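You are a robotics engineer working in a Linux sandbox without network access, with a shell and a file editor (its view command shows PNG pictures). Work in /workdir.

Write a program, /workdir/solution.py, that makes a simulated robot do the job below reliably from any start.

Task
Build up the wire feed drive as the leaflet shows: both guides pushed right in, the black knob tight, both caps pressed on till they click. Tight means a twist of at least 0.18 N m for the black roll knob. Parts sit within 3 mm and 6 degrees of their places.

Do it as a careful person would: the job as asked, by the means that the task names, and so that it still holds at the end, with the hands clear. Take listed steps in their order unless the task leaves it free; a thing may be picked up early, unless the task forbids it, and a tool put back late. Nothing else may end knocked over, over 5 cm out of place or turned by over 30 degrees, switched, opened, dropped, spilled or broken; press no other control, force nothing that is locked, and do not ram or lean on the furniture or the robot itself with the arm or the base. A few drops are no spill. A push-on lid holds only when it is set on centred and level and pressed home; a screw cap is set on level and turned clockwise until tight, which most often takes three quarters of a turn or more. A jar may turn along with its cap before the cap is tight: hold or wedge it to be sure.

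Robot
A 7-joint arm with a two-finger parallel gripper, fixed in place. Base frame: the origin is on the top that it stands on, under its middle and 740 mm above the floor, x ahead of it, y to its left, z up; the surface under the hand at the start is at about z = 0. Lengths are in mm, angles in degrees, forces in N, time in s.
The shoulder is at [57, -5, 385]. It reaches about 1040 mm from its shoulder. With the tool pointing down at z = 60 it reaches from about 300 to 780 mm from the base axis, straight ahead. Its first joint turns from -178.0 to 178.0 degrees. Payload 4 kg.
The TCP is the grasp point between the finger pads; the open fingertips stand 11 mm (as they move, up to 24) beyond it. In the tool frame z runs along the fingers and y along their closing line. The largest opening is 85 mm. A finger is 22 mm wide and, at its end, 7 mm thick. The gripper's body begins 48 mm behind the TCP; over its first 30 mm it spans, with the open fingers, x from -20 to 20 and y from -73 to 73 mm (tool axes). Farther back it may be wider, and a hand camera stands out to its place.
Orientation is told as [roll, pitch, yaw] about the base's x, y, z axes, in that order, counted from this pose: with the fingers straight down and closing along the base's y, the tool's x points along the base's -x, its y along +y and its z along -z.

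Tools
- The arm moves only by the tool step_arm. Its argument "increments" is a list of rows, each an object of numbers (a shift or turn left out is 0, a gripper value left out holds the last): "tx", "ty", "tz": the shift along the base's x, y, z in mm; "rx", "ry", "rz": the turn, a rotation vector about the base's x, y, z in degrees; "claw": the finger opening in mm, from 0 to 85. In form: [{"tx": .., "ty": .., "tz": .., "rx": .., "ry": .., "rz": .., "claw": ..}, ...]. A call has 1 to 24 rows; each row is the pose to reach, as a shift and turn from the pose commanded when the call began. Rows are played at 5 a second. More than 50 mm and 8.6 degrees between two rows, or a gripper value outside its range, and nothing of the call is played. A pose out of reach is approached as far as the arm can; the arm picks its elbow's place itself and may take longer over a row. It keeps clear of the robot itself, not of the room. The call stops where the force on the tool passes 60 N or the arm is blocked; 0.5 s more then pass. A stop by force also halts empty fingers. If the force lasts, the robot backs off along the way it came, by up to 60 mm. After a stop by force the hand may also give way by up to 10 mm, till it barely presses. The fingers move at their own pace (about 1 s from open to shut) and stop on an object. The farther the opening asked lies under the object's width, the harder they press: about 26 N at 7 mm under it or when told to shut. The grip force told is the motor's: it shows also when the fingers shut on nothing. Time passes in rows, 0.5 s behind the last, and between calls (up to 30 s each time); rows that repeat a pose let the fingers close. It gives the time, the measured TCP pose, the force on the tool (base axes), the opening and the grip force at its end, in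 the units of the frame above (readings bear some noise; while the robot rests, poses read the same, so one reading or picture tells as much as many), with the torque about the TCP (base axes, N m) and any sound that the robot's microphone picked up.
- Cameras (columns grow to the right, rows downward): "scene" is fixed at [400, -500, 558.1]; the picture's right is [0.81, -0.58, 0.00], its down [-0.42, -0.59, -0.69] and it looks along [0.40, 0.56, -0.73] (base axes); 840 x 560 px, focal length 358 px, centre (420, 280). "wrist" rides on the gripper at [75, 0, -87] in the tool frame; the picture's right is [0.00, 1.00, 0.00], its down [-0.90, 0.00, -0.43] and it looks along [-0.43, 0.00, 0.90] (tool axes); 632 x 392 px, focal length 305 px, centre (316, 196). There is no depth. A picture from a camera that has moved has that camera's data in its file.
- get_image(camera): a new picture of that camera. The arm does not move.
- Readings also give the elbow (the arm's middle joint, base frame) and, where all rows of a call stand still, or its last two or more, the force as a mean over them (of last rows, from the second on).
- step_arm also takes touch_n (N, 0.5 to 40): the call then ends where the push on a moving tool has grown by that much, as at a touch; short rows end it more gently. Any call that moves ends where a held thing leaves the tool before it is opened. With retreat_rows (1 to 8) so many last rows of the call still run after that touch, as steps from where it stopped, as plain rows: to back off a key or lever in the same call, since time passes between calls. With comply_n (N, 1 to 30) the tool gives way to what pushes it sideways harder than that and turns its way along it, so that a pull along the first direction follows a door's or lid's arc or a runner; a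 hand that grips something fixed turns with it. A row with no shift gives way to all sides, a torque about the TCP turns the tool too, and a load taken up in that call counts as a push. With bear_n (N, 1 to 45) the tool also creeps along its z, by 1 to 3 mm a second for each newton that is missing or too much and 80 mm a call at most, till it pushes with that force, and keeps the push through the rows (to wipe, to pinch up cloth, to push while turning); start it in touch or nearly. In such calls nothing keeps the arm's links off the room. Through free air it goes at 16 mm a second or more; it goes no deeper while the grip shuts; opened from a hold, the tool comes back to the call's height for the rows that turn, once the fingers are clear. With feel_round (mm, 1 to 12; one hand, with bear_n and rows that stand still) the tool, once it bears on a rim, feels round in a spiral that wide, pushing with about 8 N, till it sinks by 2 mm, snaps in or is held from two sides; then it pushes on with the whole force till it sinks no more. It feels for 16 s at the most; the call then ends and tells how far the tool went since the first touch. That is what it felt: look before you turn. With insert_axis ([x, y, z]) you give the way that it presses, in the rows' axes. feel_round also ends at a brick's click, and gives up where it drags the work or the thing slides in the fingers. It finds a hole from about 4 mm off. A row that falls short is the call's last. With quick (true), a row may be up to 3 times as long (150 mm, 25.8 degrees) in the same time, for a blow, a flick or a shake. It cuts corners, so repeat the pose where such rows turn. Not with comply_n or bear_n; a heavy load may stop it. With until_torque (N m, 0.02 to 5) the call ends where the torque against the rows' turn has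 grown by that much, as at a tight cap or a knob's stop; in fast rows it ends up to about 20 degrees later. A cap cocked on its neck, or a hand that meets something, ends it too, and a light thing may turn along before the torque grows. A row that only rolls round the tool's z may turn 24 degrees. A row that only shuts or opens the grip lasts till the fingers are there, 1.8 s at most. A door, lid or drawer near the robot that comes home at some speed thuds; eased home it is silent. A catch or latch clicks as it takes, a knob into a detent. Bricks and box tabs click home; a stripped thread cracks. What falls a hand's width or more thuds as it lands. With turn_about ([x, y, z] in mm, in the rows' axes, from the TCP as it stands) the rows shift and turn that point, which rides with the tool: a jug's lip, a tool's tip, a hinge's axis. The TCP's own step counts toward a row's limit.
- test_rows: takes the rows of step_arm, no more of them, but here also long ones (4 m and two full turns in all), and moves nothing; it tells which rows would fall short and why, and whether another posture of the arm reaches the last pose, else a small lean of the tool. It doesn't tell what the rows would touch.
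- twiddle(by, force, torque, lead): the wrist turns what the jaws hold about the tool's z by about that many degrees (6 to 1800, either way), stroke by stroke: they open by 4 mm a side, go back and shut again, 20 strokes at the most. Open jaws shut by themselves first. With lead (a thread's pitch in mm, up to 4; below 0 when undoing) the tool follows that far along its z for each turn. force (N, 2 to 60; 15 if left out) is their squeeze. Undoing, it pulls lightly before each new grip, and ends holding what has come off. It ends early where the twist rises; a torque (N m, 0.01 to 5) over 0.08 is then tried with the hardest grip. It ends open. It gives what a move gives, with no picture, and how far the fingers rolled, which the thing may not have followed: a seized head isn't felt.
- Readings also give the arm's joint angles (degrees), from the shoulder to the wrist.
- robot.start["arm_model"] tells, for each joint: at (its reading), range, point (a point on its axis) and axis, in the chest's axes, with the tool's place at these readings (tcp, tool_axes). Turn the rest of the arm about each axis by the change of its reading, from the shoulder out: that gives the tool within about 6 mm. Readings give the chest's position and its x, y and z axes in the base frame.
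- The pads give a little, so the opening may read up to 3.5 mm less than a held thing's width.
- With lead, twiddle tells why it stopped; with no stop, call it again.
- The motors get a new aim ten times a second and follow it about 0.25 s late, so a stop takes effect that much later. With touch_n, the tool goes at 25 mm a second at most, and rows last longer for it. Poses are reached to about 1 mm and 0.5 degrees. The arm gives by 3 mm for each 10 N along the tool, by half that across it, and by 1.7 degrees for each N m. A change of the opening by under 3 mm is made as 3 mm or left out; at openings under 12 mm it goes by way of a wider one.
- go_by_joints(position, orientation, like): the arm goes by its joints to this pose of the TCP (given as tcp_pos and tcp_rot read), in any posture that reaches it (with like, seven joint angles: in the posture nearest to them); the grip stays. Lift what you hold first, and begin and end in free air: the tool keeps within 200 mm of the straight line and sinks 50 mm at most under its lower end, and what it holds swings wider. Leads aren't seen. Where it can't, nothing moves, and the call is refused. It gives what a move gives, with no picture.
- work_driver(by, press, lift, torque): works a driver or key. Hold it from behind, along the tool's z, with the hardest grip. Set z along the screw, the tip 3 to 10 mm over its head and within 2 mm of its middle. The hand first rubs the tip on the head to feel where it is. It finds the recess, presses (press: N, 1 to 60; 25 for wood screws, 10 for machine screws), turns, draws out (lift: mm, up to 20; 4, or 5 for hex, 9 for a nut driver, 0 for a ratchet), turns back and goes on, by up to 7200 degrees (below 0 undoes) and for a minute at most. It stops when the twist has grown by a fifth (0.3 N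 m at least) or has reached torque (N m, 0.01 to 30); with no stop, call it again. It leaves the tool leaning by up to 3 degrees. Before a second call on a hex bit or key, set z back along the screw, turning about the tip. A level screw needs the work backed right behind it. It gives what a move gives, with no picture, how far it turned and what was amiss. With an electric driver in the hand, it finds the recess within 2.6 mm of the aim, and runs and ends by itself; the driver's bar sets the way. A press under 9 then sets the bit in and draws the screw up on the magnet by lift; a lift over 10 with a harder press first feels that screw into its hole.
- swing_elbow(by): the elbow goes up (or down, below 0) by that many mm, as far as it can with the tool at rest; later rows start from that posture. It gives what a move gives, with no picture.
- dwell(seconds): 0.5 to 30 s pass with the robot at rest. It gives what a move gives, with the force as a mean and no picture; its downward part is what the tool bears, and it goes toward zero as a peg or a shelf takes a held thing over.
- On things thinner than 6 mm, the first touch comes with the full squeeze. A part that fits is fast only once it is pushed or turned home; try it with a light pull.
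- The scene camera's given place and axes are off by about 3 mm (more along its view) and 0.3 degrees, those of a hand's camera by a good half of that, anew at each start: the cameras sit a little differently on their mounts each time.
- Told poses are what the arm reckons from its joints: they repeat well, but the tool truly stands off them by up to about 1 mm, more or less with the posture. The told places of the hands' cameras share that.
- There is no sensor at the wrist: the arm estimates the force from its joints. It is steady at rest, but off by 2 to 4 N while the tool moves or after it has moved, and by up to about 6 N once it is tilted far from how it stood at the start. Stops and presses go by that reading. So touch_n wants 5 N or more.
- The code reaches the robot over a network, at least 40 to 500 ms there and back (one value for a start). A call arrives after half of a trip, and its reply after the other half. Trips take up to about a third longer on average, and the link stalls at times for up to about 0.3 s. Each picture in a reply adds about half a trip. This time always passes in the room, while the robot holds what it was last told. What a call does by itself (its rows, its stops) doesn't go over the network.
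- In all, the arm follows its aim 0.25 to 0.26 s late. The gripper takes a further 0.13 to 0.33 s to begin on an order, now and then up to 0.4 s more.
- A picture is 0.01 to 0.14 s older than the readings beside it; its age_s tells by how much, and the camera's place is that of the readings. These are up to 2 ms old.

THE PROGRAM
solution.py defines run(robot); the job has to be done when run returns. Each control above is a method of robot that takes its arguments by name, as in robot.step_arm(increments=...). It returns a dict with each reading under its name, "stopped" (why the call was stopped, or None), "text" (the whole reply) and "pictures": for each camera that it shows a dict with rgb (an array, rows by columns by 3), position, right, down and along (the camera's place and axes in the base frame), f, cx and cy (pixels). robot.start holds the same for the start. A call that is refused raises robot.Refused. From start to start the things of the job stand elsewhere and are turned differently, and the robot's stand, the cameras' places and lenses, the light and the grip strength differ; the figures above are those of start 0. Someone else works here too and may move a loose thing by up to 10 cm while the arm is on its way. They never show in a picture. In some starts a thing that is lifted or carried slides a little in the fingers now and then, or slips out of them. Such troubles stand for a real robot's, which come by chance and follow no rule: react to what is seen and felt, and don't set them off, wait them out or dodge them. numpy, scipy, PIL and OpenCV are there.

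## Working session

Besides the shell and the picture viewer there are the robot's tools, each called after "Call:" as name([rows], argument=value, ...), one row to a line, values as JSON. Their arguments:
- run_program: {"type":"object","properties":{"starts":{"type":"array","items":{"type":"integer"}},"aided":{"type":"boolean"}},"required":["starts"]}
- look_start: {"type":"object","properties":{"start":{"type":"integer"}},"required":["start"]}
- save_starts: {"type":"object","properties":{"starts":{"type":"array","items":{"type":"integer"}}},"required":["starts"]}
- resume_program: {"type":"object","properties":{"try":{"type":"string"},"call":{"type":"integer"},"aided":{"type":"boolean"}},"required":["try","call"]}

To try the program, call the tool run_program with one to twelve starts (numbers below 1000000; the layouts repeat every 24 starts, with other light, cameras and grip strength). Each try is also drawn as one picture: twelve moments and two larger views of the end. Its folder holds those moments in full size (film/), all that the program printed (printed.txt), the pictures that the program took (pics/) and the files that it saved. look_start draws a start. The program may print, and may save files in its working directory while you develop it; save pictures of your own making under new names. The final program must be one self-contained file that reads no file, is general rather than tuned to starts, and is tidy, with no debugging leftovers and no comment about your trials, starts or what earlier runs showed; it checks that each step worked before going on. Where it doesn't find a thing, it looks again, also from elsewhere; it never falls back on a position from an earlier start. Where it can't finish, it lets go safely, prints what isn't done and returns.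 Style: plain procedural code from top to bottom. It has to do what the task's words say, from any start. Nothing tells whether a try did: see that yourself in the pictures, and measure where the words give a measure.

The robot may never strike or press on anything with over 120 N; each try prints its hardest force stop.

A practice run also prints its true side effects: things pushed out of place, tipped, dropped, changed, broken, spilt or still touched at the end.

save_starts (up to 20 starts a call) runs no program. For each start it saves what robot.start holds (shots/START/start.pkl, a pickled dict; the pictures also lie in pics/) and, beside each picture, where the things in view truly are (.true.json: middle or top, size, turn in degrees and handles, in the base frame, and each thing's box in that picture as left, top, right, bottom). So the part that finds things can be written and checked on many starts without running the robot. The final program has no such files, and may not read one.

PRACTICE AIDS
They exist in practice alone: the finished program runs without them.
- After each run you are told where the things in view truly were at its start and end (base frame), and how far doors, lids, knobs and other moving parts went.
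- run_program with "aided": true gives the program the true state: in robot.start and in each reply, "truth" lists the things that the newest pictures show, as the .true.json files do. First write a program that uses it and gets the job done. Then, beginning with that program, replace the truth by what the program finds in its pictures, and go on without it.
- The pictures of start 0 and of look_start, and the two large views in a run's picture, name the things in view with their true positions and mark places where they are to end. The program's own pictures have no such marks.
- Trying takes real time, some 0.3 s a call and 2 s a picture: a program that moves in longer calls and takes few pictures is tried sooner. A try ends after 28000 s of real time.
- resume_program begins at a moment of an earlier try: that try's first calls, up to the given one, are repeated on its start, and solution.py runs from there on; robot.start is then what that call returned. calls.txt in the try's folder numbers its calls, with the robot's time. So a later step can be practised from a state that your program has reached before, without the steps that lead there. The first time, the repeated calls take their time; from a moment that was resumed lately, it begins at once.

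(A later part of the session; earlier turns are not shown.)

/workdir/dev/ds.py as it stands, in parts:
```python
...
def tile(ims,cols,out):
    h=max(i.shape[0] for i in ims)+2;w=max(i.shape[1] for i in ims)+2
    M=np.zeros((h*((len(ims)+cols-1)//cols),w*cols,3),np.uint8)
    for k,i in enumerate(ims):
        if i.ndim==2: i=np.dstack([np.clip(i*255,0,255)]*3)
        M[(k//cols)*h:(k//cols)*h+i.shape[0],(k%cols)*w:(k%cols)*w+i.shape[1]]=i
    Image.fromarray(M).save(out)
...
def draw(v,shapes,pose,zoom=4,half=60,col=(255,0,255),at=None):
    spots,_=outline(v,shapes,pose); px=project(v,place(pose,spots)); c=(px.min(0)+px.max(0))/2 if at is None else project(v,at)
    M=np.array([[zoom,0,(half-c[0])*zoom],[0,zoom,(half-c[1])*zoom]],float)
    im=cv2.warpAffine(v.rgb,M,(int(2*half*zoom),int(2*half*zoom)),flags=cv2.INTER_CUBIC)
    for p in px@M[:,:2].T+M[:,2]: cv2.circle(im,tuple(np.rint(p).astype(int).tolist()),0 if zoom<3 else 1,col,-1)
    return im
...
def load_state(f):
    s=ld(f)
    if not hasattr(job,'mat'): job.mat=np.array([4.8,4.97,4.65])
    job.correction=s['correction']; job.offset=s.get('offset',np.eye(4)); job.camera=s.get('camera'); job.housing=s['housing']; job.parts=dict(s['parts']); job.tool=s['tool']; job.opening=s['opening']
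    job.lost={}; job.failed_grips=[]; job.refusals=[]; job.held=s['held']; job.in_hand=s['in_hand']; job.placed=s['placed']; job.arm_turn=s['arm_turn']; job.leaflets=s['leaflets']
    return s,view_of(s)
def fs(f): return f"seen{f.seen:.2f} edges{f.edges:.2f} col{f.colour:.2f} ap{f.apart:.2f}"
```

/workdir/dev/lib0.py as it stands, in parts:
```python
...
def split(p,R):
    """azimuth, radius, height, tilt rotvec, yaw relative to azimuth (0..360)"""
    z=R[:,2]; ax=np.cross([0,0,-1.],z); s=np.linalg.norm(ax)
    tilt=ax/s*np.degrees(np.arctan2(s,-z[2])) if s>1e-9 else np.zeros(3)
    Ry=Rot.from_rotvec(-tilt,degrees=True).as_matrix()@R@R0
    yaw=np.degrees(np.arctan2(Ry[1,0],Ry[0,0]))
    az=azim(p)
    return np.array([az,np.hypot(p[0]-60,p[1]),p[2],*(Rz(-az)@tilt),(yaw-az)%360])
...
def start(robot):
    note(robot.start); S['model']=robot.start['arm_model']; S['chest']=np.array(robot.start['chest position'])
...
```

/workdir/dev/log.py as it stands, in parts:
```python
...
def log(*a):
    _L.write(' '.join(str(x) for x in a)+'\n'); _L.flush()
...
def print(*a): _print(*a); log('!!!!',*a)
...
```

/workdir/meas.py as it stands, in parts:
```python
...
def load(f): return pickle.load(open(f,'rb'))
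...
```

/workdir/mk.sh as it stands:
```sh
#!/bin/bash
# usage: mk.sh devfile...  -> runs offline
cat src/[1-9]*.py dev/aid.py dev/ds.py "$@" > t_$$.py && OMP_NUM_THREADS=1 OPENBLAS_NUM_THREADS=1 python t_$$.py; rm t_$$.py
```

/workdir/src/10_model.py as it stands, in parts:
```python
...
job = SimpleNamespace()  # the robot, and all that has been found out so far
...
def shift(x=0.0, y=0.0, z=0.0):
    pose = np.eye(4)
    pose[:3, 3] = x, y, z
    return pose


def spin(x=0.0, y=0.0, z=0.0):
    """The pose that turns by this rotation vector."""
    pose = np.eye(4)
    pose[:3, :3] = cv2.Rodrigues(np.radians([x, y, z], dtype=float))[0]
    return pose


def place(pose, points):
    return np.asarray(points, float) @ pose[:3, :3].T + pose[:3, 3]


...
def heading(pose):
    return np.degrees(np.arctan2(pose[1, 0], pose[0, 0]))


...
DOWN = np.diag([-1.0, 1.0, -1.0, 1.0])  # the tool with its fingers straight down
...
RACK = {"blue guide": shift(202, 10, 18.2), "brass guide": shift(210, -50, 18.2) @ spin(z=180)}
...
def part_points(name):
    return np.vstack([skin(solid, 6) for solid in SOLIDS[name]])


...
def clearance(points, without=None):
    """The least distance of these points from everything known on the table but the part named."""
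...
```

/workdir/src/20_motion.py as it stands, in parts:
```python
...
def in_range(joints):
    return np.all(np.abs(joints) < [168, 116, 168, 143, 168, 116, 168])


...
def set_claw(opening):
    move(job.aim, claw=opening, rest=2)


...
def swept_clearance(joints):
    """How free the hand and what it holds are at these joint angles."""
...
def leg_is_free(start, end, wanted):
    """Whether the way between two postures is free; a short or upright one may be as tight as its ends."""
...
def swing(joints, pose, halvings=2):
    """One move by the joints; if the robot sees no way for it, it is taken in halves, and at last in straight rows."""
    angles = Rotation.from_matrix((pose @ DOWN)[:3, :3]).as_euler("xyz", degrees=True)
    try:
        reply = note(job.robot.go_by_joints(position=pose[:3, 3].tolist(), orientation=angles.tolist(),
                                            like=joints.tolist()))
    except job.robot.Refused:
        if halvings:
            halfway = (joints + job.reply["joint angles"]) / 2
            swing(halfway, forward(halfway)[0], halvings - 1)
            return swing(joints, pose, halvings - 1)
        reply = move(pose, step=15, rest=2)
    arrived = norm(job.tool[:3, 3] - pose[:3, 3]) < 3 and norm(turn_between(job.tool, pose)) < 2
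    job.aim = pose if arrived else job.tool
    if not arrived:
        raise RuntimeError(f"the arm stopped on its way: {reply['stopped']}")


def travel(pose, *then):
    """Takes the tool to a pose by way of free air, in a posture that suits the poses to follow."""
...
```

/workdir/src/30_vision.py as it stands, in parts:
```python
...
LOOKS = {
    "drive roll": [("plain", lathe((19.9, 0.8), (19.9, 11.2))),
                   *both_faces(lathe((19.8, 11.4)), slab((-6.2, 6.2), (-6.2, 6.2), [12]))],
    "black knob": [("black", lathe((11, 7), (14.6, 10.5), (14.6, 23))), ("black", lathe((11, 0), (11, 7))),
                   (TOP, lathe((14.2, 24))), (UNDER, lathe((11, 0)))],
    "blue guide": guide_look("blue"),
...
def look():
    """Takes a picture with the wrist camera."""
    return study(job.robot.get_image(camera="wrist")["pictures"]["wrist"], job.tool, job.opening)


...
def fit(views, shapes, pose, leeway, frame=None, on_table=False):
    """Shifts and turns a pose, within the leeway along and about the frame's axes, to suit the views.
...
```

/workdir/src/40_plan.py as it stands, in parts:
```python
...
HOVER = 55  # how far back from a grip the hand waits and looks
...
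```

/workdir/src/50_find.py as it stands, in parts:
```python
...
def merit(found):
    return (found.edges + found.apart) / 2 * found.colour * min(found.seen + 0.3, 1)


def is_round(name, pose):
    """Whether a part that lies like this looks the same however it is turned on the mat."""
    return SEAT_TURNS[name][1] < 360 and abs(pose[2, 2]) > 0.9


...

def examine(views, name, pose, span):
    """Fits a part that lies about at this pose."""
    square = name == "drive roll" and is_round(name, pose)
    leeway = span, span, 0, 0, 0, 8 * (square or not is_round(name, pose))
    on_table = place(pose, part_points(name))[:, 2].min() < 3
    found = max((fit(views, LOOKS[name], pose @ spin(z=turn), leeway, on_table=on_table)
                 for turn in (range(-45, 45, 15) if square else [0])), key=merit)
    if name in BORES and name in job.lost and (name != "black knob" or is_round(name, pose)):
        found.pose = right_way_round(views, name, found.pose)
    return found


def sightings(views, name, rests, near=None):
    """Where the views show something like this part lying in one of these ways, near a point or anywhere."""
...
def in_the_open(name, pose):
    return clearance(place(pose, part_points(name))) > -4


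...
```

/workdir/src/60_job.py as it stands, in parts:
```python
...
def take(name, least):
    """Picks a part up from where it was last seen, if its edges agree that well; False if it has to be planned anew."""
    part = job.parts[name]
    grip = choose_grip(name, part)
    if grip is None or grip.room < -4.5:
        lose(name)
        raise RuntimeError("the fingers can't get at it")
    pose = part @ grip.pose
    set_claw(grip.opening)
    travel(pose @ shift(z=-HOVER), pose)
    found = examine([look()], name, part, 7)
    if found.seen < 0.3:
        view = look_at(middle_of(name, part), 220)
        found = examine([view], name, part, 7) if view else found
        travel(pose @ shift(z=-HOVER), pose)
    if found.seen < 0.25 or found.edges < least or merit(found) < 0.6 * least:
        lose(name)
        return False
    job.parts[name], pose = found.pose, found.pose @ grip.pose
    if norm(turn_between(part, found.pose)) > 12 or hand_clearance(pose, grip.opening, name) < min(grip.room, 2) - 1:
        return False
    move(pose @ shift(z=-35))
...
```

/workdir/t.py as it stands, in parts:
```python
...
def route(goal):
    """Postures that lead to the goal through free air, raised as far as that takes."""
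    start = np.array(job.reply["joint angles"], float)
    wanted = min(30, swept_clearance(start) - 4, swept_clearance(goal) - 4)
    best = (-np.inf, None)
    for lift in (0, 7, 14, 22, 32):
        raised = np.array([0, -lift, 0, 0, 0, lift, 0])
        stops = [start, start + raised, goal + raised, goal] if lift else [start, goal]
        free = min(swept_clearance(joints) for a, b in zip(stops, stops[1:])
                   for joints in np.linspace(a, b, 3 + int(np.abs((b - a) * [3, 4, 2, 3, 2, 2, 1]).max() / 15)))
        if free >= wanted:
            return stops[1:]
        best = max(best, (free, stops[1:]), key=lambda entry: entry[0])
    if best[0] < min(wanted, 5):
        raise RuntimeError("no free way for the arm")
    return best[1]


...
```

```bash
cd /workdir; grep -n "" runs/037_start68/log.txt | cut -c1-240 | awk '/MOUNT tensioner/{f=1} f' | head -90
```

```text
334:MOUNT tensioner t871 cpu58
335:STRAIGHTEN_ARM t871 cpu58
336:TAKE tensioner 0.5 t871 cpu58
337:  grip tier=0 turn0 w6 tilt0 room31.2 open20 at [-216.2, 32.4, -0.2] slant0
338:  look p053 t882.8 H[-199.1, 7.7, 83.6] F[0.0, -0.6, 0.3] w19.9  
339:  examine tensioner seen1.00 edges0.56 col0.73 ap1.00 moved [0.  0.1] 0 
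340:    move {'touch_n': 8} to [-198.8, 7.9, 29.0] t886.8 H[-198.6, 7.6, 29.1] F[-0.5, 1.3, 0.3] w19.9  
341:PUT_ON_PIN tensioner t890 cpu58
342:    swing FAILED from [67, 63, 0, 66, -1, 50, -31] to [79, 59, 0, 77, 0, 44, -43] [-198.0, -125.0, 64.0] at [76, 60, 0, 74, -1, 46, -39] [-0.1 -0.4 -0.3] t891.6 H[-202.7, -87.3, 64.3] F[-2.7, -0.6, 0.9] w0.0  the held thing left the too
343:!!!! tensioner: it slipped out of the fingers
344:STATE 13 t 891.6
345:MOUNT tensioner t892 cpu59
346:STRAIGHTEN_ARM t892 cpu59
347:SEARCH tensioner t892 cpu59
348:  look p054 t898.4 H[-220.6, -93.0, 158.3] F[2.1, 0.5, -0.6] w85.0  
349:  sightings tensioner 1 [([-195.3, 30.5, 10.0], 90, 'seen1.00 edges0.56 col0.86 ap1.00'), ([-203.0, 26.1, 0.0], 0, 'seen1.00 edges0.48 col0.87 ap0.99')] 
350:  look p055 t900.6 H[-148.6, -91.8, 108.9] F[-0.5, 0.3, 0.1] w85.0  
351:  look p056 t904.3 H[-196.6, -75.8, 100.3] F[0.8, 0.2, -1.8] w85.0  
352:  sightings tensioner 2 [([-194.8, 30.6, 9.8], 90, 'seen1.00 edges0.55 col0.82 ap1.00'), ([-202.7, 25.7, -0.2], 0, 'seen1.00 edges0.42 col0.83 ap0.99')] 
353:  FOUND tensioner [-148.0, -62.1, 9.8] slant90 p056
354:TAKE tensioner 0.2 t904 cpu60
355:  grip tier=2 turn0 w6 tilt0 room15.8 open20 at [-194.8, 30.6, 9.8] slant90
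356:  look p057 t911.1 H[-187.3, -0.1, 84.3] F[1.4, -0.4, -1.8] w19.9  
357:  examine tensioner seen1.00 edges0.44 col0.74 ap1.00 moved [-0.7 -0. ] -0 
358:    move {'touch_n': 8} to [-187.6, 0.4, 29.0] t915.0 H[-187.2, 0.4, 28.9] F[-1.3, -1.2, 1.3] w19.9  
359:SET_DOWN t918 cpu61
360:    swing [78, 46, -1, 122, 4, 12, 10] t925.2 H[10.4, -163.9, 58.7] F[1.4, 0.9, -1.9] w5.9  
361:    move {'touch_n': 6} to [10.7, -163.8, 23.9] t928.3 H[10.0, -163.8, 28.9] F[0.6, 1.3, -0.5] w5.9  stopped in row 13: TOUCH; the commanded pose now lies on the row's lin
362:TAKE tensioner 0.5 t931 cpu65
363:  grip tier=1 turn270 w18 tilt55 room89.2 open32 at [-20.0, -155.0, 9.8] slant90
364:    swing FAILED from [107, 67, -23, 104, 46, 88, -163] to [137, 74, 23, 104, 9, 68, -128] [150.5, -202.9, 100.3] at [108, 71, -19, 103, 42, 85, -163] [-1.9 -1.  -3.6] t951.4 H[130.3, -205.6, 114.7] F[-0.3, 4.2, -1.0] w32.0  
365:    swing FAILED from [109, 53, -23, 105, 59, 83, -168] to [137, 74, 23, 104, 9, 68, -128] [150.5, -202.9, 100.3] at [108, 71, -19, 103, 42, 85, -163] [-1.9 -1.  -3.6] t951.4 H[130.3, -205.6, 114.7] F[-0.3, 4.2, -1.0] w32.0  
366:    swing FAILED from [109, 53, -23, 105, 59, 83, -168] to [165, 95, 70, 102, -40, 53, -87] [-16.8, -233.2, 57.6] at [108, 71, -19, 103, 42, 85, -163] [26.1  7.6 16.5] t951.4 H[130.3, -205.6, 114.7] F[-0.3, 4.2, -1.0] w32.0  
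367:!!!! tensioner: the arm stopped on its way: None
368:STATE 14 t 951.4
369:MOUNT tensioner t951 cpu66
370:STRAIGHTEN_ARM t951 cpu66
371:TAKE tensioner 0.5 t951 cpu66
372:  grip tier=1 turn270 w18 tilt55 room89.2 open32 at [-20.0, -155.0, 9.8] slant90
373:    swing FAILED from [109, 57, 5, 93, 6, 55, -111] to [137, 76, 38, 98, -17, 54, -99] [60.3, -237.2, 7.6] at [108, 69, -7, 96, 33, 62, -144] [0.2 0.  0.2] t972.1 H[56.6, -242.1, 17.8] F[-8.3, 4.0, 26.0] w34.7  
374:    swing FAILED from [109, 57, 5, 93, 6, 55, -111] to [165, 95, 70, 102, -40, 53, -87] [-16.8, -233.2, 57.6] at [108, 69, -7, 96, 33, 62, -144] [ 21.3 -16.3  15.6] t972.1 H[56.6, -242.1, 17.8] F[-8.3, 4.0, 26.0] w34.7  
375:    swing FAILED from [82, 26, -11, 85, 6, 60, -92] to [165, 95, 70, 102, -40, 53, -87] [-16.8, -233.2, 57.6] at [108, 69, -7, 96, 33, 62, -144] [ 21.3 -16.3  15.6] t972.1 H[56.6, -242.1, 17.8] F[-8.3, 4.0, 26.0] w34.7  
376:!!!! tensioner: the arm stopped on its way: None
377:STATE 15 t 972.1
378:MOUNT tensioner t972 cpu68
379:STRAIGHTEN_ARM t972 cpu68
380:TAKE tensioner 0.5 t972 cpu68
381:  grip tier=1 turn270 w18 tilt55 room89.2 open32 at [-20.0, -155.0, 9.8] slant90
382:    swing FAILED from [108, 69, -7, 96, 33, 62, -144] to [108, 62, -7, 96, 33, 69, -144] [35.5, -234.7, 83.1] at [109, 67, -6, 97, 33, 62, -144] [ 1.5 -1.7 -0.6] t976.3 H[51.5, -234.1, 35.0] F[-2.7, -0.3, -1.8] w27.7  the held thing lef
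383:!!!! tensioner: the arm stopped on its way: the held thing left the tool; the commanded pose is now the measured one
384:STATE 16 t 976.3
385:MOUNT tensioner t976 cpu70
386:STRAIGHTEN_ARM t976 cpu70
387:TAKE tensioner 0.5 t976 cpu70
388:  grip tier=1 turn270 w18 tilt55 room89.2 open32 at [-20.0, -155.0, 9.8] slant90
389:    swing FAILED from [109, 57, 5, 93, 7, 55, -111] to [137, 76, 37, 98, -17, 54, -99] [60.2, -237.1, 9.1] at [108, 69, -8, 96, 34, 62, -144] [ 0.4 -0.2  0.2] t1000.3 H[56.5, -241.0, 18.2] F[-7.3, 4.9, 21.9] w32.0  
390:    swing FAILED from [109, 57, 5, 93, 7, 55, -111] to [165, 95, 70, 102, -40, 53, -87] [-16.8, -233.2, 57.6] at [108, 69, -8, 96, 34, 62, -144] [ 21.6 -16.4  15.4] t1000.3 H[56.5, -241.0, 18.2] F[-7.3, 4.9, 21.9] w32.0  
391:    swing FAILED from [84, 25, -9, 85, 5, 60, -91] to [165, 95, 70, 102, -40, 53, -87] [-16.8, -233.2, 57.6] at [108, 69, -8, 96, 34, 62, -144] [ 21.6 -16.4  15.4] t1000.3 H[56.5, -241.0, 18.2] F[-7.3, 4.9, 21.9] w32.0  
392:!!!! tensioner: the arm stopped on its way: None
393:STATE 17 t 1000.3
394:MOUNT tensioner t1000 cpu72
395:STRAIGHTEN_ARM t1000 cpu72
396:TAKE tensioner 0.5 t1000 cpu72
397:  grip tier=1 turn270 w18 tilt55 room89.2 open32 at [-20.0, -155.0, 9.8] slant90
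398:    swing FAILED from [108, 71, -12, 98, 34, 74, -154] to [136, 80, 29, 100, -3, 67, -121] [161.1, -206.0, 58.7] at [108, 72, -11, 98, 34, 75, -154] [-3.6 -6.3 -3.2] t1009.4 H[120.1, -219.4, 59.7] F[0.4, 2.0, -0.5] w32.4  
399:    swing FAILED from [108, 71, -12, 98, 34, 74, -154] to [165, 88, 70, 102, -40, 60, -87] [10.6, -272.3, 70.9] at [108, 72, -11, 98, 34, 75, -154] [24.   3.7 16.4] t1009.4 H[120.1, -219.4, 59.7] F[0.4, 2.0, -0.5] w32.4  
400:    swing FAILED from [109, 62, -6, 96, 33, 68, -143] to [165, 88, 70, 102, -40, 60, -87] [10.6, -272.3, 70.9] at [108, 72, -11, 98, 34, 75, -154] [24.   3.7 16.4] t1009.4 H[120.1, -219.4, 59.7] F[0.4, 2.0, -0.5] w32.4  
401:!!!! tensioner: the arm stopped on its way: None
402:STATE 18 t 1009.4
403:MOUNT tensioner t1009 cpu74
404:STRAIGHTEN_ARM t1009 cpu74
405:TAKE tensioner 0.5 t1009 cpu74
406:  grip tier=1 turn270 w18 tilt55 room89.2 open32 at [-20.0, -155.0, 9.8] slant90
407:    swing FAILED from [109, 56, 4, 93, 8, 54, -112] to [137, 76, 37, 98, -16, 54, -100] [59.8, -236.9, 9.2] at [108, 69, -7, 97, 34, 60, -145] [-0.4 -0.   0. ] t1030.4 H[58.9, -237.4, 15.3] F[-4.0, -0.3, 17.8] w44.5  
408:    swing FAILED from [109, 56, 4, 93, 8, 54, -112] to [165, 95, 70, 102, -40, 53, -87] [-16.8, -233.2, 57.6] at [108, 69, -7, 97, 34, 60, -145] [ 20.6 -16.2  15.2] t1030.4 H[58.9, -237.4, 15.3] F[-4.0, -0.3, 17.8] w44.5  
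409:    swing FAILED from [85, 25, -8, 85, 4, 60, -91] to [165, 95, 70, 102, -40, 53, -87] [-16.8, -233.2, 57.6] at [108, 69, -7, 97, 34, 60, -145] [ 20.6 -16.2  15.2] t1030.4 H[58.9, -237.4, 15.3] F[-4.0, -0.3, 17.8] w44.5  
410:!!!! tensioner: the arm stopped on its way: None
411:    move {} to [58.9, -237.4, 239.8] t1031.2 H[60.5, -236.5, 65.0] F[-1.0, 1.2, -2.1] w32.8  stopped in row 2: the held thing left the tool; the commanded pose is 
412:!!!! Not done: tensioner.
413:END t1033 cpu75
```

```bash
cd /workdir; grep -h "swing FAILED" runs/0[23]*/log.txt | grep -v "left the too" | cut -c1-200 | awk '{$1=$1};1' | sort | uniq | head -40; echo; python - <<'E'
import re,glob,numpy as np
Q=[]
for f in glob.glob('runs/0[23]*/log.txt'):
    for l in open(f):
        m=re.match(r'\s+swing \[(.*?)\]',l)
        if m: Q.append([int(x) for x in m.group(1).split(',')])
Q=np.array(Q); print(len(Q)); print(Q.min(0),Q.max(0))
for j in range(7): print(j,np.percentile(Q[:,j],[0.2,1,5,50,95,99,99.8]))
print(Q[np.abs(Q[:,2])>35])
E
grep -n -i "refus" runs/037_start68/calls.txt | head -5 | cut -c1-400
```

```text
swing FAILED from [-4, 41, 0, 89, 1, 50, 144] to [-4, 52, 0, 92, 0, 36, 144] [-57.9, 87.0, 83.2] at [-5, 51, -1, 91, 2, 38, 143] [ 0.3 -0.6 -0.3] t1033.7 H[-59.3, 88.8, 88.4] F[2.0, -1.1, 10.0] w2
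swing FAILED from [-42, 46, -1, 113, 2, 20, 40] to [-42, 38, 0, 113, 0, 29, 42] [153.4, -20.2, 131.8] at [-42, 38, 0, 113, 1, 29, 42] [ 0.1 -0.1 -0.2] t586.4 H[153.7, -20.1, 132.4] F[1.5, -1.3, -0
swing FAILED from [10, 66, 9, 27, -4, 117, -168] to [10, 44, 9, 27, -4, 139, -168] [-65.0, -35.5, 523.3] at [10, 64, 10, 28, -4, 118, -168] [ 1.8 0.8 -1.2] t300.7 H[-143.2, 33.7, 292.5] F[1.3, 1.
swing FAILED from [10, 66, 9, 27, -4, 117, -168] to [10, 55, 9, 27, -4, 128, -168] [-115.8, 7.9, 403.6] at [10, 64, 10, 28, -4, 118, -168] [ 0.9 0.7 -0.7] t300.7 H[-143.2, 33.7, 292.5] F[1.3, 1.3
swing FAILED from [10, 66, 9, 27, -4, 117, -168] to [10, 60, 9, 27, -4, 123, -168] [-134.0, 24.5, 339.5] at [10, 64, 10, 28, -4, 118, -168] [ 0.5 0.6 -0.3] t300.7 H[-143.2, 33.7, 292.5] F[1.3, 1.
swing FAILED from [107, 67, -23, 104, 46, 88, -163] to [137, 74, 23, 104, 9, 68, -128] [150.5, -202.9, 100.3] at [108, 71, -19, 103, 42, 85, -163] [-1.9 -1. -3.6] t951.4 H[130.3, -205.6, 114.7] F
swing FAILED from [108, 71, -12, 98, 34, 74, -154] to [136, 80, 29, 100, -3, 67, -121] [161.1, -206.0, 58.7] at [108, 72, -11, 98, 34, 75, -154] [-3.6 -6.3 -3.2] t1009.4 H[120.1, -219.4, 59.7] F[0
swing FAILED from [108, 71, -12, 98, 34, 74, -154] to [165, 88, 70, 102, -40, 60, -87] [10.6, -272.3, 70.9] at [108, 72, -11, 98, 34, 75, -154] [24. 3.7 16.4] t1009.4 H[120.1, -219.4, 59.7] F[0.
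swing FAILED from [109, 53, -23, 105, 59, 83, -168] to [137, 74, 23, 104, 9, 68, -128] [150.5, -202.9, 100.3] at [108, 71, -19, 103, 42, 85, -163] [-1.9 -1. -3.6] t951.4 H[130.3, -205.6, 114.7] F
swing FAILED from [109, 53, -23, 105, 59, 83, -168] to [165, 95, 70, 102, -40, 53, -87] [-16.8, -233.2, 57.6] at [108, 71, -19, 103, 42, 85, -163] [26.1 7.6 16.5] t951.4 H[130.3, -205.6, 114.7] F
swing FAILED from [109, 56, 4, 93, 8, 54, -112] to [137, 76, 37, 98, -16, 54, -100] [59.8, -236.9, 9.2] at [108, 69, -7, 97, 34, 60, -145] [-0.4 -0. 0. ] t1030.4 H[58.9, -237.4, 15.3] F[-4.0, -0
swing FAILED from [109, 56, 4, 93, 8, 54, -112] to [165, 95, 70, 102, -40, 53, -87] [-16.8, -233.2, 57.6] at [108, 69, -7, 97, 34, 60, -145] [ 20.6 -16.2 15.2] t1030.4 H[58.9, -237.4, 15.3] F[-4.
swing FAILED from [109, 57, 5, 93, 6, 55, -111] to [137, 76, 38, 98, -17, 54, -99] [60.3, -237.2, 7.6] at [108, 69, -7, 96, 33, 62, -144] [0.2 0. 0.2] t972.1 H[56.6, -242.1, 17.8] F[-8.3, 4.0, 26
swing FAILED from [109, 57, 5, 93, 6, 55, -111] to [165, 95, 70, 102, -40, 53, -87] [-16.8, -233.2, 57.6] at [108, 69, -7, 96, 33, 62, -144] [ 21.3 -16.3 15.6] t972.1 H[56.6, -242.1, 17.8] F[-8.3
swing FAILED from [109, 57, 5, 93, 7, 55, -111] to [137, 76, 37, 98, -17, 54, -99] [60.2, -237.1, 9.1] at [108, 69, -8, 96, 34, 62, -144] [ 0.4 -0.2 0.2] t1000.3 H[56.5, -241.0, 18.2] F[-7.3, 4.9
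swing FAILED from [109, 57, 5, 93, 7, 55, -111] to [165, 95, 70, 102, -40, 53, -87] [-16.8, -233.2, 57.6] at [108, 69, -8, 96, 34, 62, -144] [ 21.6 -16.4 15.4] t1000.3 H[56.5, -241.0, 18.2] F[-7.
swing FAILED from [109, 62, -6, 96, 33, 68, -143] to [165, 88, 70, 102, -40, 60, -87] [10.6, -272.3, 70.9] at [108, 72, -11, 98, 34, 75, -154] [24. 3.7 16.4] t1009.4 H[120.1, -219.4, 59.7] F[0.4
swing FAILED from [12, 77, 25, 20, -17, 116, -165] to [12, 69, 25, 20, -17, 123, -165] [-149.5, 36.7, 283.0] at [8, 69, 0, 24, 3, 117, -170] [ 0.3 0.6 -0.1] t296.8 H[-151.0, 41.0, 250.9] F[2.2, 0
swing FAILED from [12, 82, 4, 26, 6, 102, -163] to [12, 50, 4, 26, 6, 134, -163] [-93.6, -15.4, 461.4] at [15, 63, 18, 30, -5, 118, -159] [ 0.3 1.1 -2.2] t1562.5 H[-141.6, 26.7, 297.8] F[2.1, -0.
swing FAILED from [12, 85, 25, 20, -17, 107, -165] to [12, 53, 25, 20, -17, 139, -165] [-98.9, -15.3, 470.3] at [8, 69, 0, 24, 3, 117, -170] [ 2.9 0.9 -1.4] t296.8 H[-151.0, 41.0, 250.9] F[2.2, 0
swing FAILED from [12, 85, 25, 20, -17, 107, -165] to [12, 69, 25, 20, -17, 123, -165] [-149.5, 36.7, 283.0] at [8, 69, 0, 24, 3, 117, -170] [ 0.3 0.6 -0.1] t296.8 H[-151.0, 41.0, 250.9] F[2.2, 0
swing FAILED from [14, 66, 11, 28, 0, 117, -160] to [12, 50, 4, 26, 6, 134, -163] [-93.6, -15.4, 461.4] at [15, 63, 18, 30, -5, 118, -159] [ 0.3 1.1 -2.2] t1562.5 H[-141.6, 26.7, 297.8] F[2.1, -0
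swing FAILED from [14, 66, 11, 28, 0, 117, -160] to [13, 58, 7, 27, 3, 126, -162] [-124.9, 10.3, 370.4] at [15, 63, 18, 30, -5, 118, -159] [ 0.2 1.1 -0.9] t1562.5 H[-141.6, 26.7, 297.8] F[2.1, -0
swing FAILED from [15, 45, 0, 120, 1, 16, 10] to [21, 48, 0, 108, 0, 24, -17] [74.9, -73.6, 72.0] at [21, 48, 2, 109, 0, 26, -18] [ 2.5 -2.8 2.9] t909.2 H[103.4, -71.0, 67.1] F[-18.8, -27.8, 3.8]
swing FAILED from [15, 61, 16, 32, -3, 118, -159] to [15, 39, 16, 32, -3, 140, -159] [-48.1, -60.3, 550.7] at [15, 59, 16, 32, -3, 118, -159] [ 3.5 0.8 -3.4] t1566.5 H[-136.0, 20.9, 326.0] F[2.3,
swing FAILED from [15, 61, 16, 32, -3, 118, -159] to [15, 50, 16, 32, -3, 129, -159] [-103.1, -12.5, 437.3] at [15, 59, 16, 32, -3, 118, -159] [ 1.4 0.5 -1.9] t1566.5 H[-136.0, 20.9, 326.0] F[2.3
swing FAILED from [15, 61, 16, 32, -3, 118, -159] to [15, 55, 16, 32, -3, 123, -159] [-123.4, 7.0, 376.1] at [15, 59, 16, 32, -3, 118, -159] [ 0.5 0.4 -1. ] t1566.5 H[-136.0, 20.9, 326.0] F[2.3,
swing FAILED from [15, 63, 18, 30, -5, 118, -159] to [15, 41, 18, 30, -5, 140, -159] [-56.7, -54.8, 539.4] at [15, 61, 16, 32, -3, 118, -159] [ 3.8 0.8 -3.6] t1564.6 H[-139.0, 23.1, 312.7] F[1.1,
swing FAILED from [15, 63, 18, 30, -5, 118, -159] to [15, 52, 18, 30, -5, 128, -159] [-109.1, -8.2, 424.1] at [15, 61, 16, 32, -3, 118, -159] [ 1.6 0.5 -2. ] t1564.6 H[-139.0, 23.1, 312.7] F[1.1,
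swing FAILED from [15, 63, 18, 30, -5, 118, -159] to [15, 57, 18, 30, -5, 123, -159] [-128.0, 10.8, 362.1] at [15, 61, 16, 32, -3, 118, -159] [ 0.6 0.4 -1.1] t1564.6 H[-139.0, 23.1, 312.7] F[1.1,
swing FAILED from [22, 48, 5, 136, -2, 12, 73] to [41, 48, 25, 131, -93, 9, 24] [-20.0, -128.8, 57.2] at [31, 48, 15, 134, -47, 11, 48] [ -0.6 -19.3 -65.2] t4895.4 H[44.8, -178.8, 48.6] F[0.8, -0.
swing FAILED from [28, 43, -1, 89, -12, 70, 157] to [88, 25, 25, 136, 50, 17, -113] [205.2, -50.1, 198.3] at [74, 29, 19, 124, 34, 30, -45] [ 28.2 -7.2 -35.4] t470.4 H[232.8, 9.1, 196.7] F[1.6, 0
swing FAILED from [29, 43, -1, 89, -12, 70, 157] to [88, 25, 25, 135, 49, 17, -113] [205.2, -50.1, 199.1] at [74, 29, 19, 124, 34, 30, -45] [ 28. -7. -35.2] t508.6 H[231.5, 8.4, 196.8] F[0.2, 0
swing FAILED from [29, 43, -1, 89, -12, 70, 157] to [88, 25, 25, 135, 50, 17, -113] [205.2, -50.1, 198.4] at [74, 29, 19, 124, 34, 30, -45] [ 28.1 -7. -35.2] t432.2 H[232.2, 9.2, 196.6] F[1.7, 1
swing FAILED from [29, 43, -1, 89, -13, 70, 157] to [88, 25, 25, 136, 50, 17, -113] [205.2, -50.1, 198.3] at [74, 30, 20, 124, 33, 30, -45] [ 28.3 -7. -35.5] t546.9 H[232.1, 9.0, 196.5] F[1.3, 1
swing FAILED from [29, 43, 0, 89, -13, 70, 157] to [88, 25, 25, 135, 50, 17, -113] [205.2, -50.1, 198.6] at [74, 29, 19, 124, 33, 31, -45] [ 28.3 -7.2 -35.4] t356.0 H[233.1, 8.7, 196.8] F[1.7, 0.
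swing FAILED from [29, 44, -1, 89, -12, 71, 157] to [88, 25, 25, 135, 50, 17, -113] [205.2, -50.1, 198.7] at [73, 29, 19, 124, 34, 31, -45] [ 28.4 -7.1 -35.7] t394.2 H[232.5, 9.7, 196.9] F[0.6, 0
swing FAILED from [3, 47, -14, 141, 85, 15, 126] to [41, 48, 25, 131, -93, 9, 24] [-20.0, -128.8, 57.2] at [31, 48, 15, 134, -47, 11, 48] [ -0.6 -19.3 -65.2] t4895.4 H[44.8, -178.8, 48.6] F[0.8, -
swing FAILED from [31, 48, 15, 134, -47, 11, 48] to [41, 48, 25, 131, -93, 9, 24] [-20.0, -128.8, 57.2] at [31, 48, 15, 134, -47, 11, 48] [ -0.6 -19.3 -65.2] t4895.4 H[44.8, -178.8, 48.6] F[0.8, -
swing FAILED from [42, 26, -1, 119, 1, 35, 48] to [42, 42, 0, 123, 0, 15, 49] [126.5, -16.2, 84.1] at [40, 42, -2, 123, 2, 16, 48] [-0.5 -0.7 0.2] t1034.5 H[127.4, -14.8, 88.8] F[1.4, -2.9, 12.9]

2376
[ -76   22  -51   23 -155  -82 -165] [ 90  90  51 141 152 108 166]
0 [-63.   -47.25 -35.    33.    75.    84.    89.  ]
1 [25.75 30.   34.   47.   69.   76.   85.  ]
2 [-50.   -31.   -24.     0.     3.    25.    49.25]
3 [ 26.  34.  59. 101. 132. 139. 141.]
4 [-154.25 -115.5   -23.25    1.     40.25   97.    136.  ]
5 [-31.    -2.    11.    36.    64.25  84.   100.25]
6 [-165.   -162.25 -152.     94.    141.    160.    164.  ]
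[[  51   75  -48   26   46   88  166]
 [  49   83  -50   30   51   78  163]
 [  82   67  -42  100   66  108  163]
 [  78   85  -50  100   70  101  160]
 [ -39   59  -50  141    5   -9   96]
 [ -39   59  -50  141    5   -9   96]
 [ -38   90  -48  141    7  -41   93]
 [  69   85  -48  111   80  100  160]
 [ -36   61  -46  138   71   43  -19]
 [ -36   61  -46  139   71   43  -22]
 [  50   76   50  119   16   13 -122]
 [  50   76   50  119   16   13 -122]
 [  51   83   50  117    1   12 -112]
 [ -62   60  -51  120  -47   14  133]
 [ -62   80  -50  116  -39    4  140]
 [ -12   63  -38  116    5   12   92]
 [ -32   85  -51  112    7   19  108]
 [ -32   86  -50  112    8   19  108]
 [ -10   62  -38  118    5    9   89]
 [ -33   84  -51  112    8   20  108]
 [ -33   86  -50  111    9   20  108]
 [ -67   27  -44  137   40   29   35]
 [  77   53   49  125   32   15 -118]
 [  82   67   51  120   10   24 -116]
 [  83   78   50  117   -6   20 -107]]
```

```bash
cd /workdir; tail -45 runs/037_start68/calls.txt | cut -c1-330; grep -h "cal True\|^  cal" runs/037_start6[78]/log.txt; python - <<'E'
import json,pickle,glob
f=sorted(glob.glob('shots/*/start.pkl'))[0]
d=pickle.load(open(f,'rb')); print(d['arm_model'])
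E
```

```text
371 932.9 s step_arm
372 935.0 s go_by_joints
373 937.4 s go_by_joints
374 939.8 s step_arm
375 943.3 s step_arm
376 947.0 s step_arm
377 950.0 s step_arm
378 951.4 s step_arm
379 952.8 s step_arm
380 957.3 s go_by_joints
381 960.0 s go_by_joints
382 961.9 s step_arm
383 963.7 s step_arm
384 965.7 s go_by_joints
385 968.9 s step_arm
386 972.1 s step_arm
387 973.5 s step_arm
388 976.3 s go_by_joints
389 977.7 s step_arm
390 981.4 s go_by_joints
391 982.7 s go_by_joints
392 985.4 s step_arm
393 987.1 s step_arm
394 988.8 s step_arm
395 990.5 s go_by_joints
396 992.1 s step_arm
397 994.0 s go_by_joints
398 997.1 s step_arm
399 1000.3 s step_arm
400 1001.7 s step_arm
401 1004.9 s go_by_joints
402 1007.0 s step_arm
403 1008.5 s step_arm
404 1009.4 s step_arm
405 1010.8 s step_arm
406 1015.3 s go_by_joints
407 1017.1 s go_by_joints
408 1018.7 s step_arm
409 1020.4 s go_by_joints
410 1022.1 s step_arm
411 1023.8 s go_by_joints
412 1026.9 s step_arm
413 1030.4 s step_arm
414 1031.2 s step_arm
415 1033.2 s step_arm
  cal True [-0.16  1.64 -3.3 ] [293.84 419.56] -89.92
  cal True [-1.07 -0.72  2.73] [295.64 369.87] -89.84
{'at': [-28.15, 35.76, -58.96, 95.61, 32.79, 67.68, 141.02], 'range': [[-175.0, 175.0], [-126.0, 126.0], [-175.0, 175.0], [2.0, 145.0], [-175.0, 175.0], [-117.0, 117.0], [-175.0, 175.0]], 'point': [[60.0, 0.0, -128.3], [57.5, -4.7, 0.0], [162.9, -68.4, 170.7], [268.9, -121.4, 344.7], [416.4, 5.0, 268.8], [492.5, 66.8, 228.6], [492.5, 66.9, 61.2]], 'axis': [[0.0, 0.0, 1.0], [0.4718, 0.8817, 0.0], [-0.5153, 0.2758, -0.8114], [-0.3697, 0.7827, 0.5008], [-0.7191, -0.5823, 0.3793], [-0.6295, 0.777, -0.0004], [-0.0007, 0.0, 1.0]], 'slides': [False, False, False, False, False, False, False], 'tcp': [492.6, 66.9, -80.9], 'tool_axes': [[-1.0, -0.0005, -0.0007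], [-0.0005, 1.0, 0.0], [0.0007, 0.0, -1.0]]}
```

```bash
cd /workdir; cat pk.py | head -30; python pk.py 2 1.2 /tmp/a.png runs/037_start67/p022.pkl runs/037_start67/p023.pkl runs/037_start67/p031.pkl runs/037_start67/p032.pkl; cat dev/ds.py | head -60; cat dev/t25.py
```

```text
import sys,pickle,numpy as np
from PIL import Image
def load(f): return pickle.load(open(f,'rb'))
if __name__=='__main__':
    cols=int(sys.argv[1]);sc=float(sys.argv[2]);out=sys.argv[3]
    ims=[Image.fromarray(load(f)['pic']['rgb']) for f in sys.argv[4:]]
    ims=[i.resize((int(i.width*sc),int(i.height*sc)),Image.LANCZOS) for i in ims]
    w,h=ims[0].size
    M=Image.new('RGB',(w*cols,h*((len(ims)+cols-1)//cols)))
    for k,i in enumerate(ims): M.paste(i,((k%cols)*w,(k//cols)*h))
    M.save(out)
import pickle,glob,sys,time,types,os
from PIL import Image
def ld(f): return pickle.load(open(f,'rb'))
DS=sorted(glob.glob('runs/014_start2[49]')+glob.glob('runs/014_start31')+glob.glob('runs/015_start*'))
def tile(ims,cols,out):
    h=max(i.shape[0] for i in ims)+2;w=max(i.shape[1] for i in ims)+2
    M=np.zeros((h*((len(ims)+cols-1)//cols),w*cols,3),np.uint8)
    for k,i in enumerate(ims):
        if i.ndim==2: i=np.dstack([np.clip(i*255,0,255)]*3)
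        M[(k//cols)*h:(k//cols)*h+i.shape[0],(k%cols)*w:(k%cols)*w+i.shape[1]]=i
    Image.fromarray(M).save(out)
def view_of(s):
    v=study(s['pic'],s['tool'],s['opening']); v.rgb=s['pic']['rgb']; return v
def draw(v,shapes,pose,zoom=4,half=60,col=(255,0,255),at=None):
    spots,_=outline(v,shapes,pose); px=project(v,place(pose,spots)); c=(px.min(0)+px.max(0))/2 if at is None else project(v,at)
    M=np.array([[zoom,0,(half-c[0])*zoom],[0,zoom,(half-c[1])*zoom]],float)
    im=cv2.warpAffine(v.rgb,M,(int(2*half*zoom),int(2*half*zoom)),flags=cv2.INTER_CUBIC)
    for p in px@M[:,:2].T+M[:,2]: cv2.circle(im,tuple(np.rint(p).astype(int).tolist()),0 if zoom<3 else 1,col,-1)
    return im
def reset():
    job.offset=np.eye(4); job.correction=np.eye(4); job.mat=np.array([4.8,4.97,4.65]); job.housing=None; job.parts={}
def load_state(f):
    s=ld(f)
    if not hasattr(job,'mat'): job.mat=np.array([4.8,4.97,4.65])
    job.correction=s['correction']; job.offset=s.get('offset',np.eye(4)); job.camera=s.get('camera'); job.housing=s['housing']; job.parts=dict(s['parts']); job.tool=s['tool']; job.opening=s['opening']
    job.lost={}; job.failed_grips=[]; job.refusals=[]; job.held=s['held']; job.in_hand=s['in_hand']; job.placed=s['placed']; job.arm_turn=s['arm_turn']; job.leaflets=s['leaflets']
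    return s,view_of(s)
def fs(f): return f"seen{f.seen:.2f} edges{f.edges:.2f} col{f.colour:.2f} ap{f.apart:.2f}"
# shelves: D=dir N=name P="a,b" S=0|1
d,n=os.environ['D'],os.environ['N']; ims=[]
for grp in os.environ['P'].split():
    vs=[load_state(f'{d}/p{int(k):03d}.pkl')[1] for k in grp.split(',')]
    job.lost={n:[0]}; height,xs,ys=SHELVES[int(os.environ['S'])]; area=(job.housing@shift(z=height),xs,ys); fits=[]; t=time.time()
    for v,rest in product(vs,[np.eye(4)]+TIPPED.get(n,[])):
        turns=[0] if is_round(n,rest) else range(0,360,5)
        for sc,p in candidates(v,LOOKS[n],laid(n,rest),turns,area,v.hand,None):
            f=examine(vs,n,p,4); f.sc=sc; f.cl=clearance(place(p,part_points(n))); fits.append(f)
    fits.sort(key=merit,reverse=True); print(grp,'%.1fs'%(time.time()-t),len(fits))
    for f in fits[:6]: print('    ',place(inv(job.housing),middle_of(n,f.pose)).round(1),'slant%.0f head%.0f'%(slant(f.pose),heading(inv(job.housing)@f.pose)),'sc%.2f cl%.1f'%(f.sc,f.cl),fs(f),'merit%.2f'%merit(f))
    for v in vs:
        if fits: ims.append(draw(v,LOOKS[n],fits[0].pose,3,int(os.environ.get('H',45))))
tile(ims,5,'/tmp/a.png')
```

View /tmp/a.png

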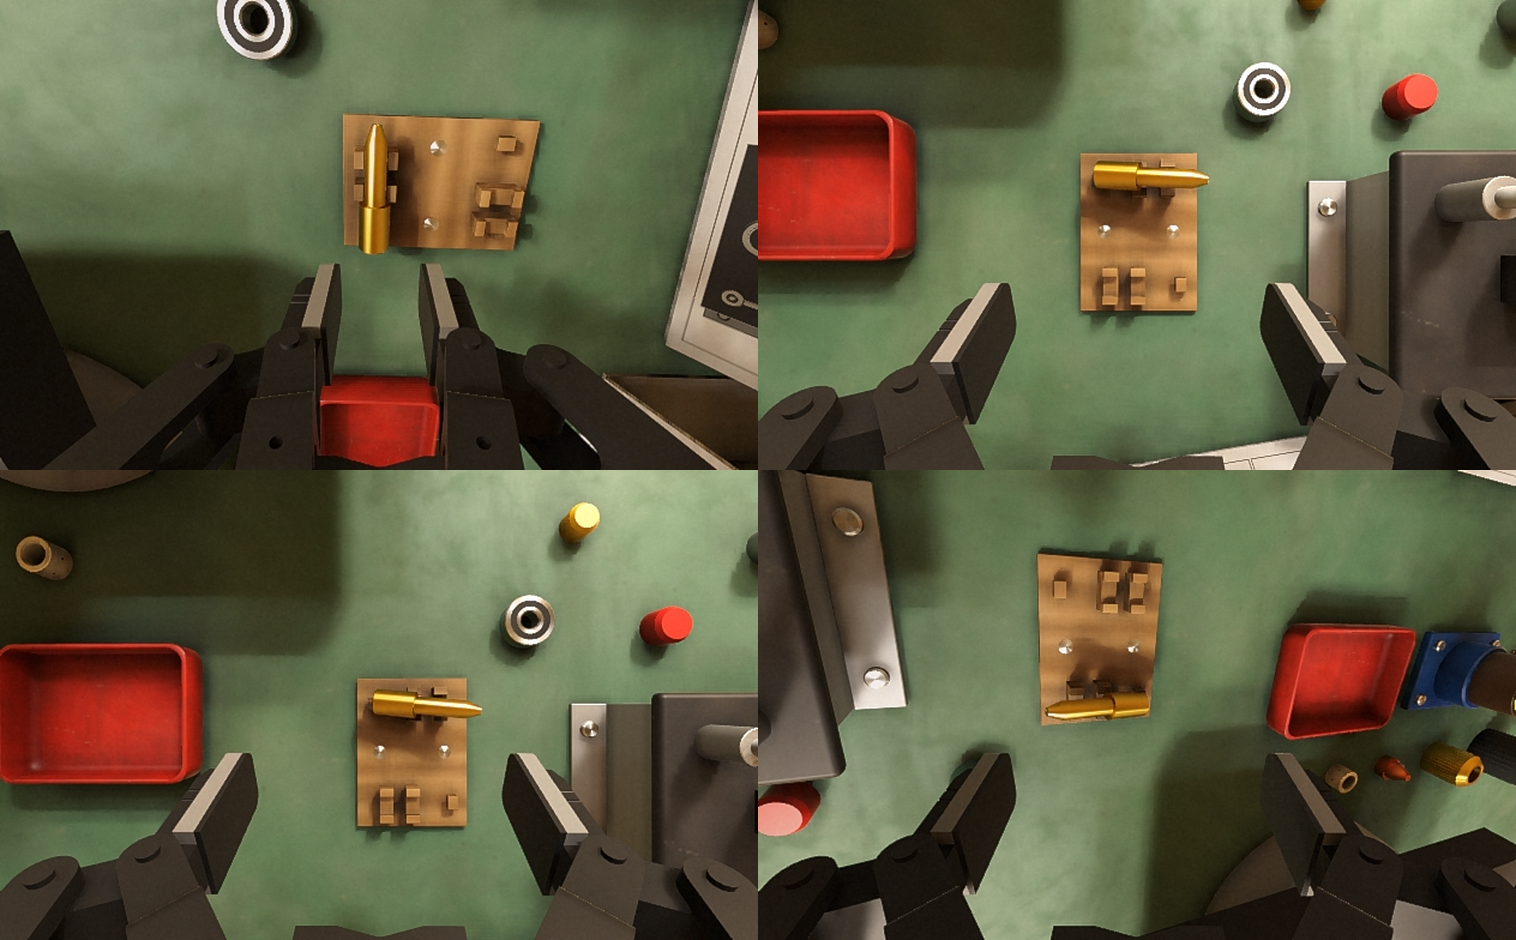

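```bash
cd /workdir; cp -r src src_037; python - <<'E'
import re
def sub(f,a,b):
    s=open(f).read(); assert s.count(a)==1,(f,a,s.count(a)); open(f,'w').write(s.replace(a,b))
sub('src/50_find.py','''def examine(views, name, pose, span):
    """Fits a part that lies about at this pose."""
    square = name == "drive roll" and is_round(name, pose)
    leeway = span, span, 0, 0, 0, 8 * (square or not is_round(name, pose))
''','''def on_cradle(name, pose):
    return name in RACK and pose[2, 3] > 14 and norm((pose - job.housing @ RACK[name])[:3, 3]) < 20


def examine(views, name, pose, span):
    """Fits a part that lies about at this pose; two views also tell whether a guide is perched on top of its cradle."""
    square, perched = name == "drive roll" and is_round(name, pose), len(views) > 1 and on_cradle(name, pose)
    leeway = span, span, 8 * perched, 0, 10 * perched, 8 * (square or not is_round(name, pose))
''')
sub('src/50_find.py','''    return clearance(place(pose, part_points(name))) > -4
''','''    return on_cradle(name, pose) or clearance(place(pose, part_points(name))) > -4
''')
sub('src/20_motion.py','''    return np.all(np.abs(joints) < [168, 116, 168, 143, 168, 116, 168])
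''','''    return np.all(np.abs(joints) < [103, 116, 168, 143, 168, 116, 168])
''')
sub('src/20_motion.py','''    angles = Rotation.from_matrix((pose @ DOWN)[:3, :3]).as_euler("xyz", degrees=True)
    try:''','''    start = np.array(job.reply["joint angles"], float)
    if not leg_is_free(start, joints, min(swept_clearance(start), swept_clearance(joints), 2) - 4):
        raise RuntimeError("no free way from the posture that the arm has taken")
    angles = Rotation.from_matrix((pose @ DOWN)[:3, :3]).as_euler("xyz", degrees=True)
    try:''')
sub('src/20_motion.py','''            halfway = (joints + job.reply["joint angles"]) / 2
''','''            halfway = (start + joints) / 2
''')
sub('src/60_job.py','''    set_claw(grip.opening)
    travel(pose @ shift(z=-HOVER), pose)
    found = examine([look()], name, part, 7)
''','''    set_claw(grip.opening)
    job.failed_grips.append(pose)  # unless the hand gets there
    travel(pose @ shift(z=-HOVER), pose)
    job.failed_grips.pop()
    found = examine([look()], name, part, 7)
''')
E
cat > dev/t29.py <<'E'
n='brass guide'
for grp in ((23,24),(31,32),(34,35),(53,54)):
    vs=[load_state(f'runs/037_start67/p{k:03d}.pkl')[1] for k in grp]; job.lost={n:[0]}
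    t=time.time()
    fits=sightings(vs,n,[np.eye(4)],place(job.housing,[210,-50,0]))
    for f in sorted(fits,key=merit,reverse=True)[:2]:
        P=inv(job.housing)@f.pose
        print(grp,P[:3,3].round(1),'pitch%.1f yaw%.1f'%(np.degrees(np.arcsin(P[2,0])),heading(P)),fs(f),'merit%.2f'%merit(f),in_the_open(n,f.pose),'clear %.1f'%clearance(place(f.pose,part_points(n))),'%.1fs'%(time.time()-t))
    old=job.housing@shift(204.3,-49.7,18.2)@spin(z=188)
print('old clearance',clearance(place(old,part_points(n))))
tile([draw(v,LOOKS[n],sorted(fits,key=merit)[-1].pose,5,60) for v in vs],2,'/tmp/a.png')
E
./mk.sh dev/t29.py; cat runs/037_start67/printed.txt | tail -3
```

```text
(23, 24) [203.8 -49.9  20.9] pitch5.8 yaw176.0 seen1.00 edges0.59 col0.83 ap0.96 merit0.64 True clear -3.6 0.1s
(31, 32) [204.4 -49.7  19.7] pitch4.0 yaw174.0 seen1.00 edges0.60 col0.84 ap0.97 merit0.66 True clear -4.8 0.1s
(34, 35) [204.6 -49.9  19.6] pitch3.8 yaw173.7 seen1.00 edges0.60 col0.84 ap0.97 merit0.66 True clear -4.9 0.1s
(53, 54) [204.  -49.6  20.5] pitch3.5 yaw173.9 seen1.00 edges0.61 col0.84 ap0.96 merit0.66 True clear -4.0 0.1s
old clearance -5.047932752400158
brass guide: it is nowhere to be seen
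brass guide: it is nowhere to be seen
Not done: brass guide, pressure arm, red cap, pressure roller, yellow cap, tensioner.
```

```bash
cd /workdir; cat > dev/t29.py <<'E'
n='brass guide'; ims=[]
for grp in ((23,24),(31,32),(31,32,27,33,30)):
    vs=[load_state(f'runs/037_start67/p{k:03d}.pkl')[1] for k in grp]; job.lost={n:[0]}
    res=[]
    for dz,pitch in product((0,4,8),(-12,-6,0,6)):
        f=fit(vs,LOOKS[n],job.housing@shift(204,-50,18.2+dz)@spin(z=174)@spin(y=pitch),(3,3,3,0,4,4)); res.append(f)
    res.sort(key=lambda f:-f.edges)
    for f in res[:4]:
        P=inv(job.housing)@f.pose
        print(grp,P[:3,3].round(1),'pitch%.1f yaw%.1f'%(np.degrees(np.arcsin(P[2,0])),heading(P)),fs(f),'merit%.2f'%merit(f))
    ims+=[draw(v,LOOKS[n],res[0].pose,4,60) for v in vs[:2]]
tile(ims[:4],2,'/tmp/a.png')
E
./mk.sh dev/t29.py
```

```text
(23, 24) [204.5 -49.6  23.2] pitch16.0 yaw174.4 seen1.00 edges0.75 col0.89 ap1.00 merit0.78
(23, 24) [204.2 -49.6  23.1] pitch14.3 yaw174.9 seen1.00 edges0.74 col0.88 ap1.00 merit0.77
(23, 24) [204.5 -49.6  23.3] pitch16.3 yaw174.2 seen1.00 edges0.74 col0.89 ap1.00 merit0.78
(23, 24) [203.7 -49.8  22. ] pitch7.5 yaw175.8 seen1.00 edges0.60 col0.84 ap0.99 merit0.67
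(31, 32) [204.  -49.7  22. ] pitch9.8 yaw174.5 seen1.00 edges0.67 col0.88 ap1.00 merit0.73
(31, 32) [204.6 -49.8  22.7] pitch16.6 yaw174.3 seen1.00 edges0.67 col0.90 ap1.00 merit0.75
(31, 32) [204.9 -49.8  21.9] pitch15.2 yaw174.1 seen1.00 edges0.63 col0.90 ap1.00 merit0.73
(31, 32) [204.2 -49.7  20.4] pitch2.2 yaw173.9 seen1.00 edges0.62 col0.84 ap0.97 merit0.67
(31, 32, 27, 33, 30) [204.  -49.7  21.7] pitch9.4 yaw174.6 seen1.00 edges0.59 col0.86 ap1.00 merit0.68
(31, 32, 27, 33, 30) [204.  -49.6  20.9] pitch1.5 yaw174.2 seen1.00 edges0.58 col0.83 ap0.98 merit0.65
(31, 32, 27, 33, 30) [204.1 -49.7  21.5] pitch11.0 yaw174.3 seen1.00 edges0.58 col0.86 ap1.00 merit0.68
(31, 32, 27, 33, 30) [204.  -49.6  21.6] pitch-1.6 yaw174.3 seen1.00 edges0.57 col0.82 ap0.98 merit0.64
```

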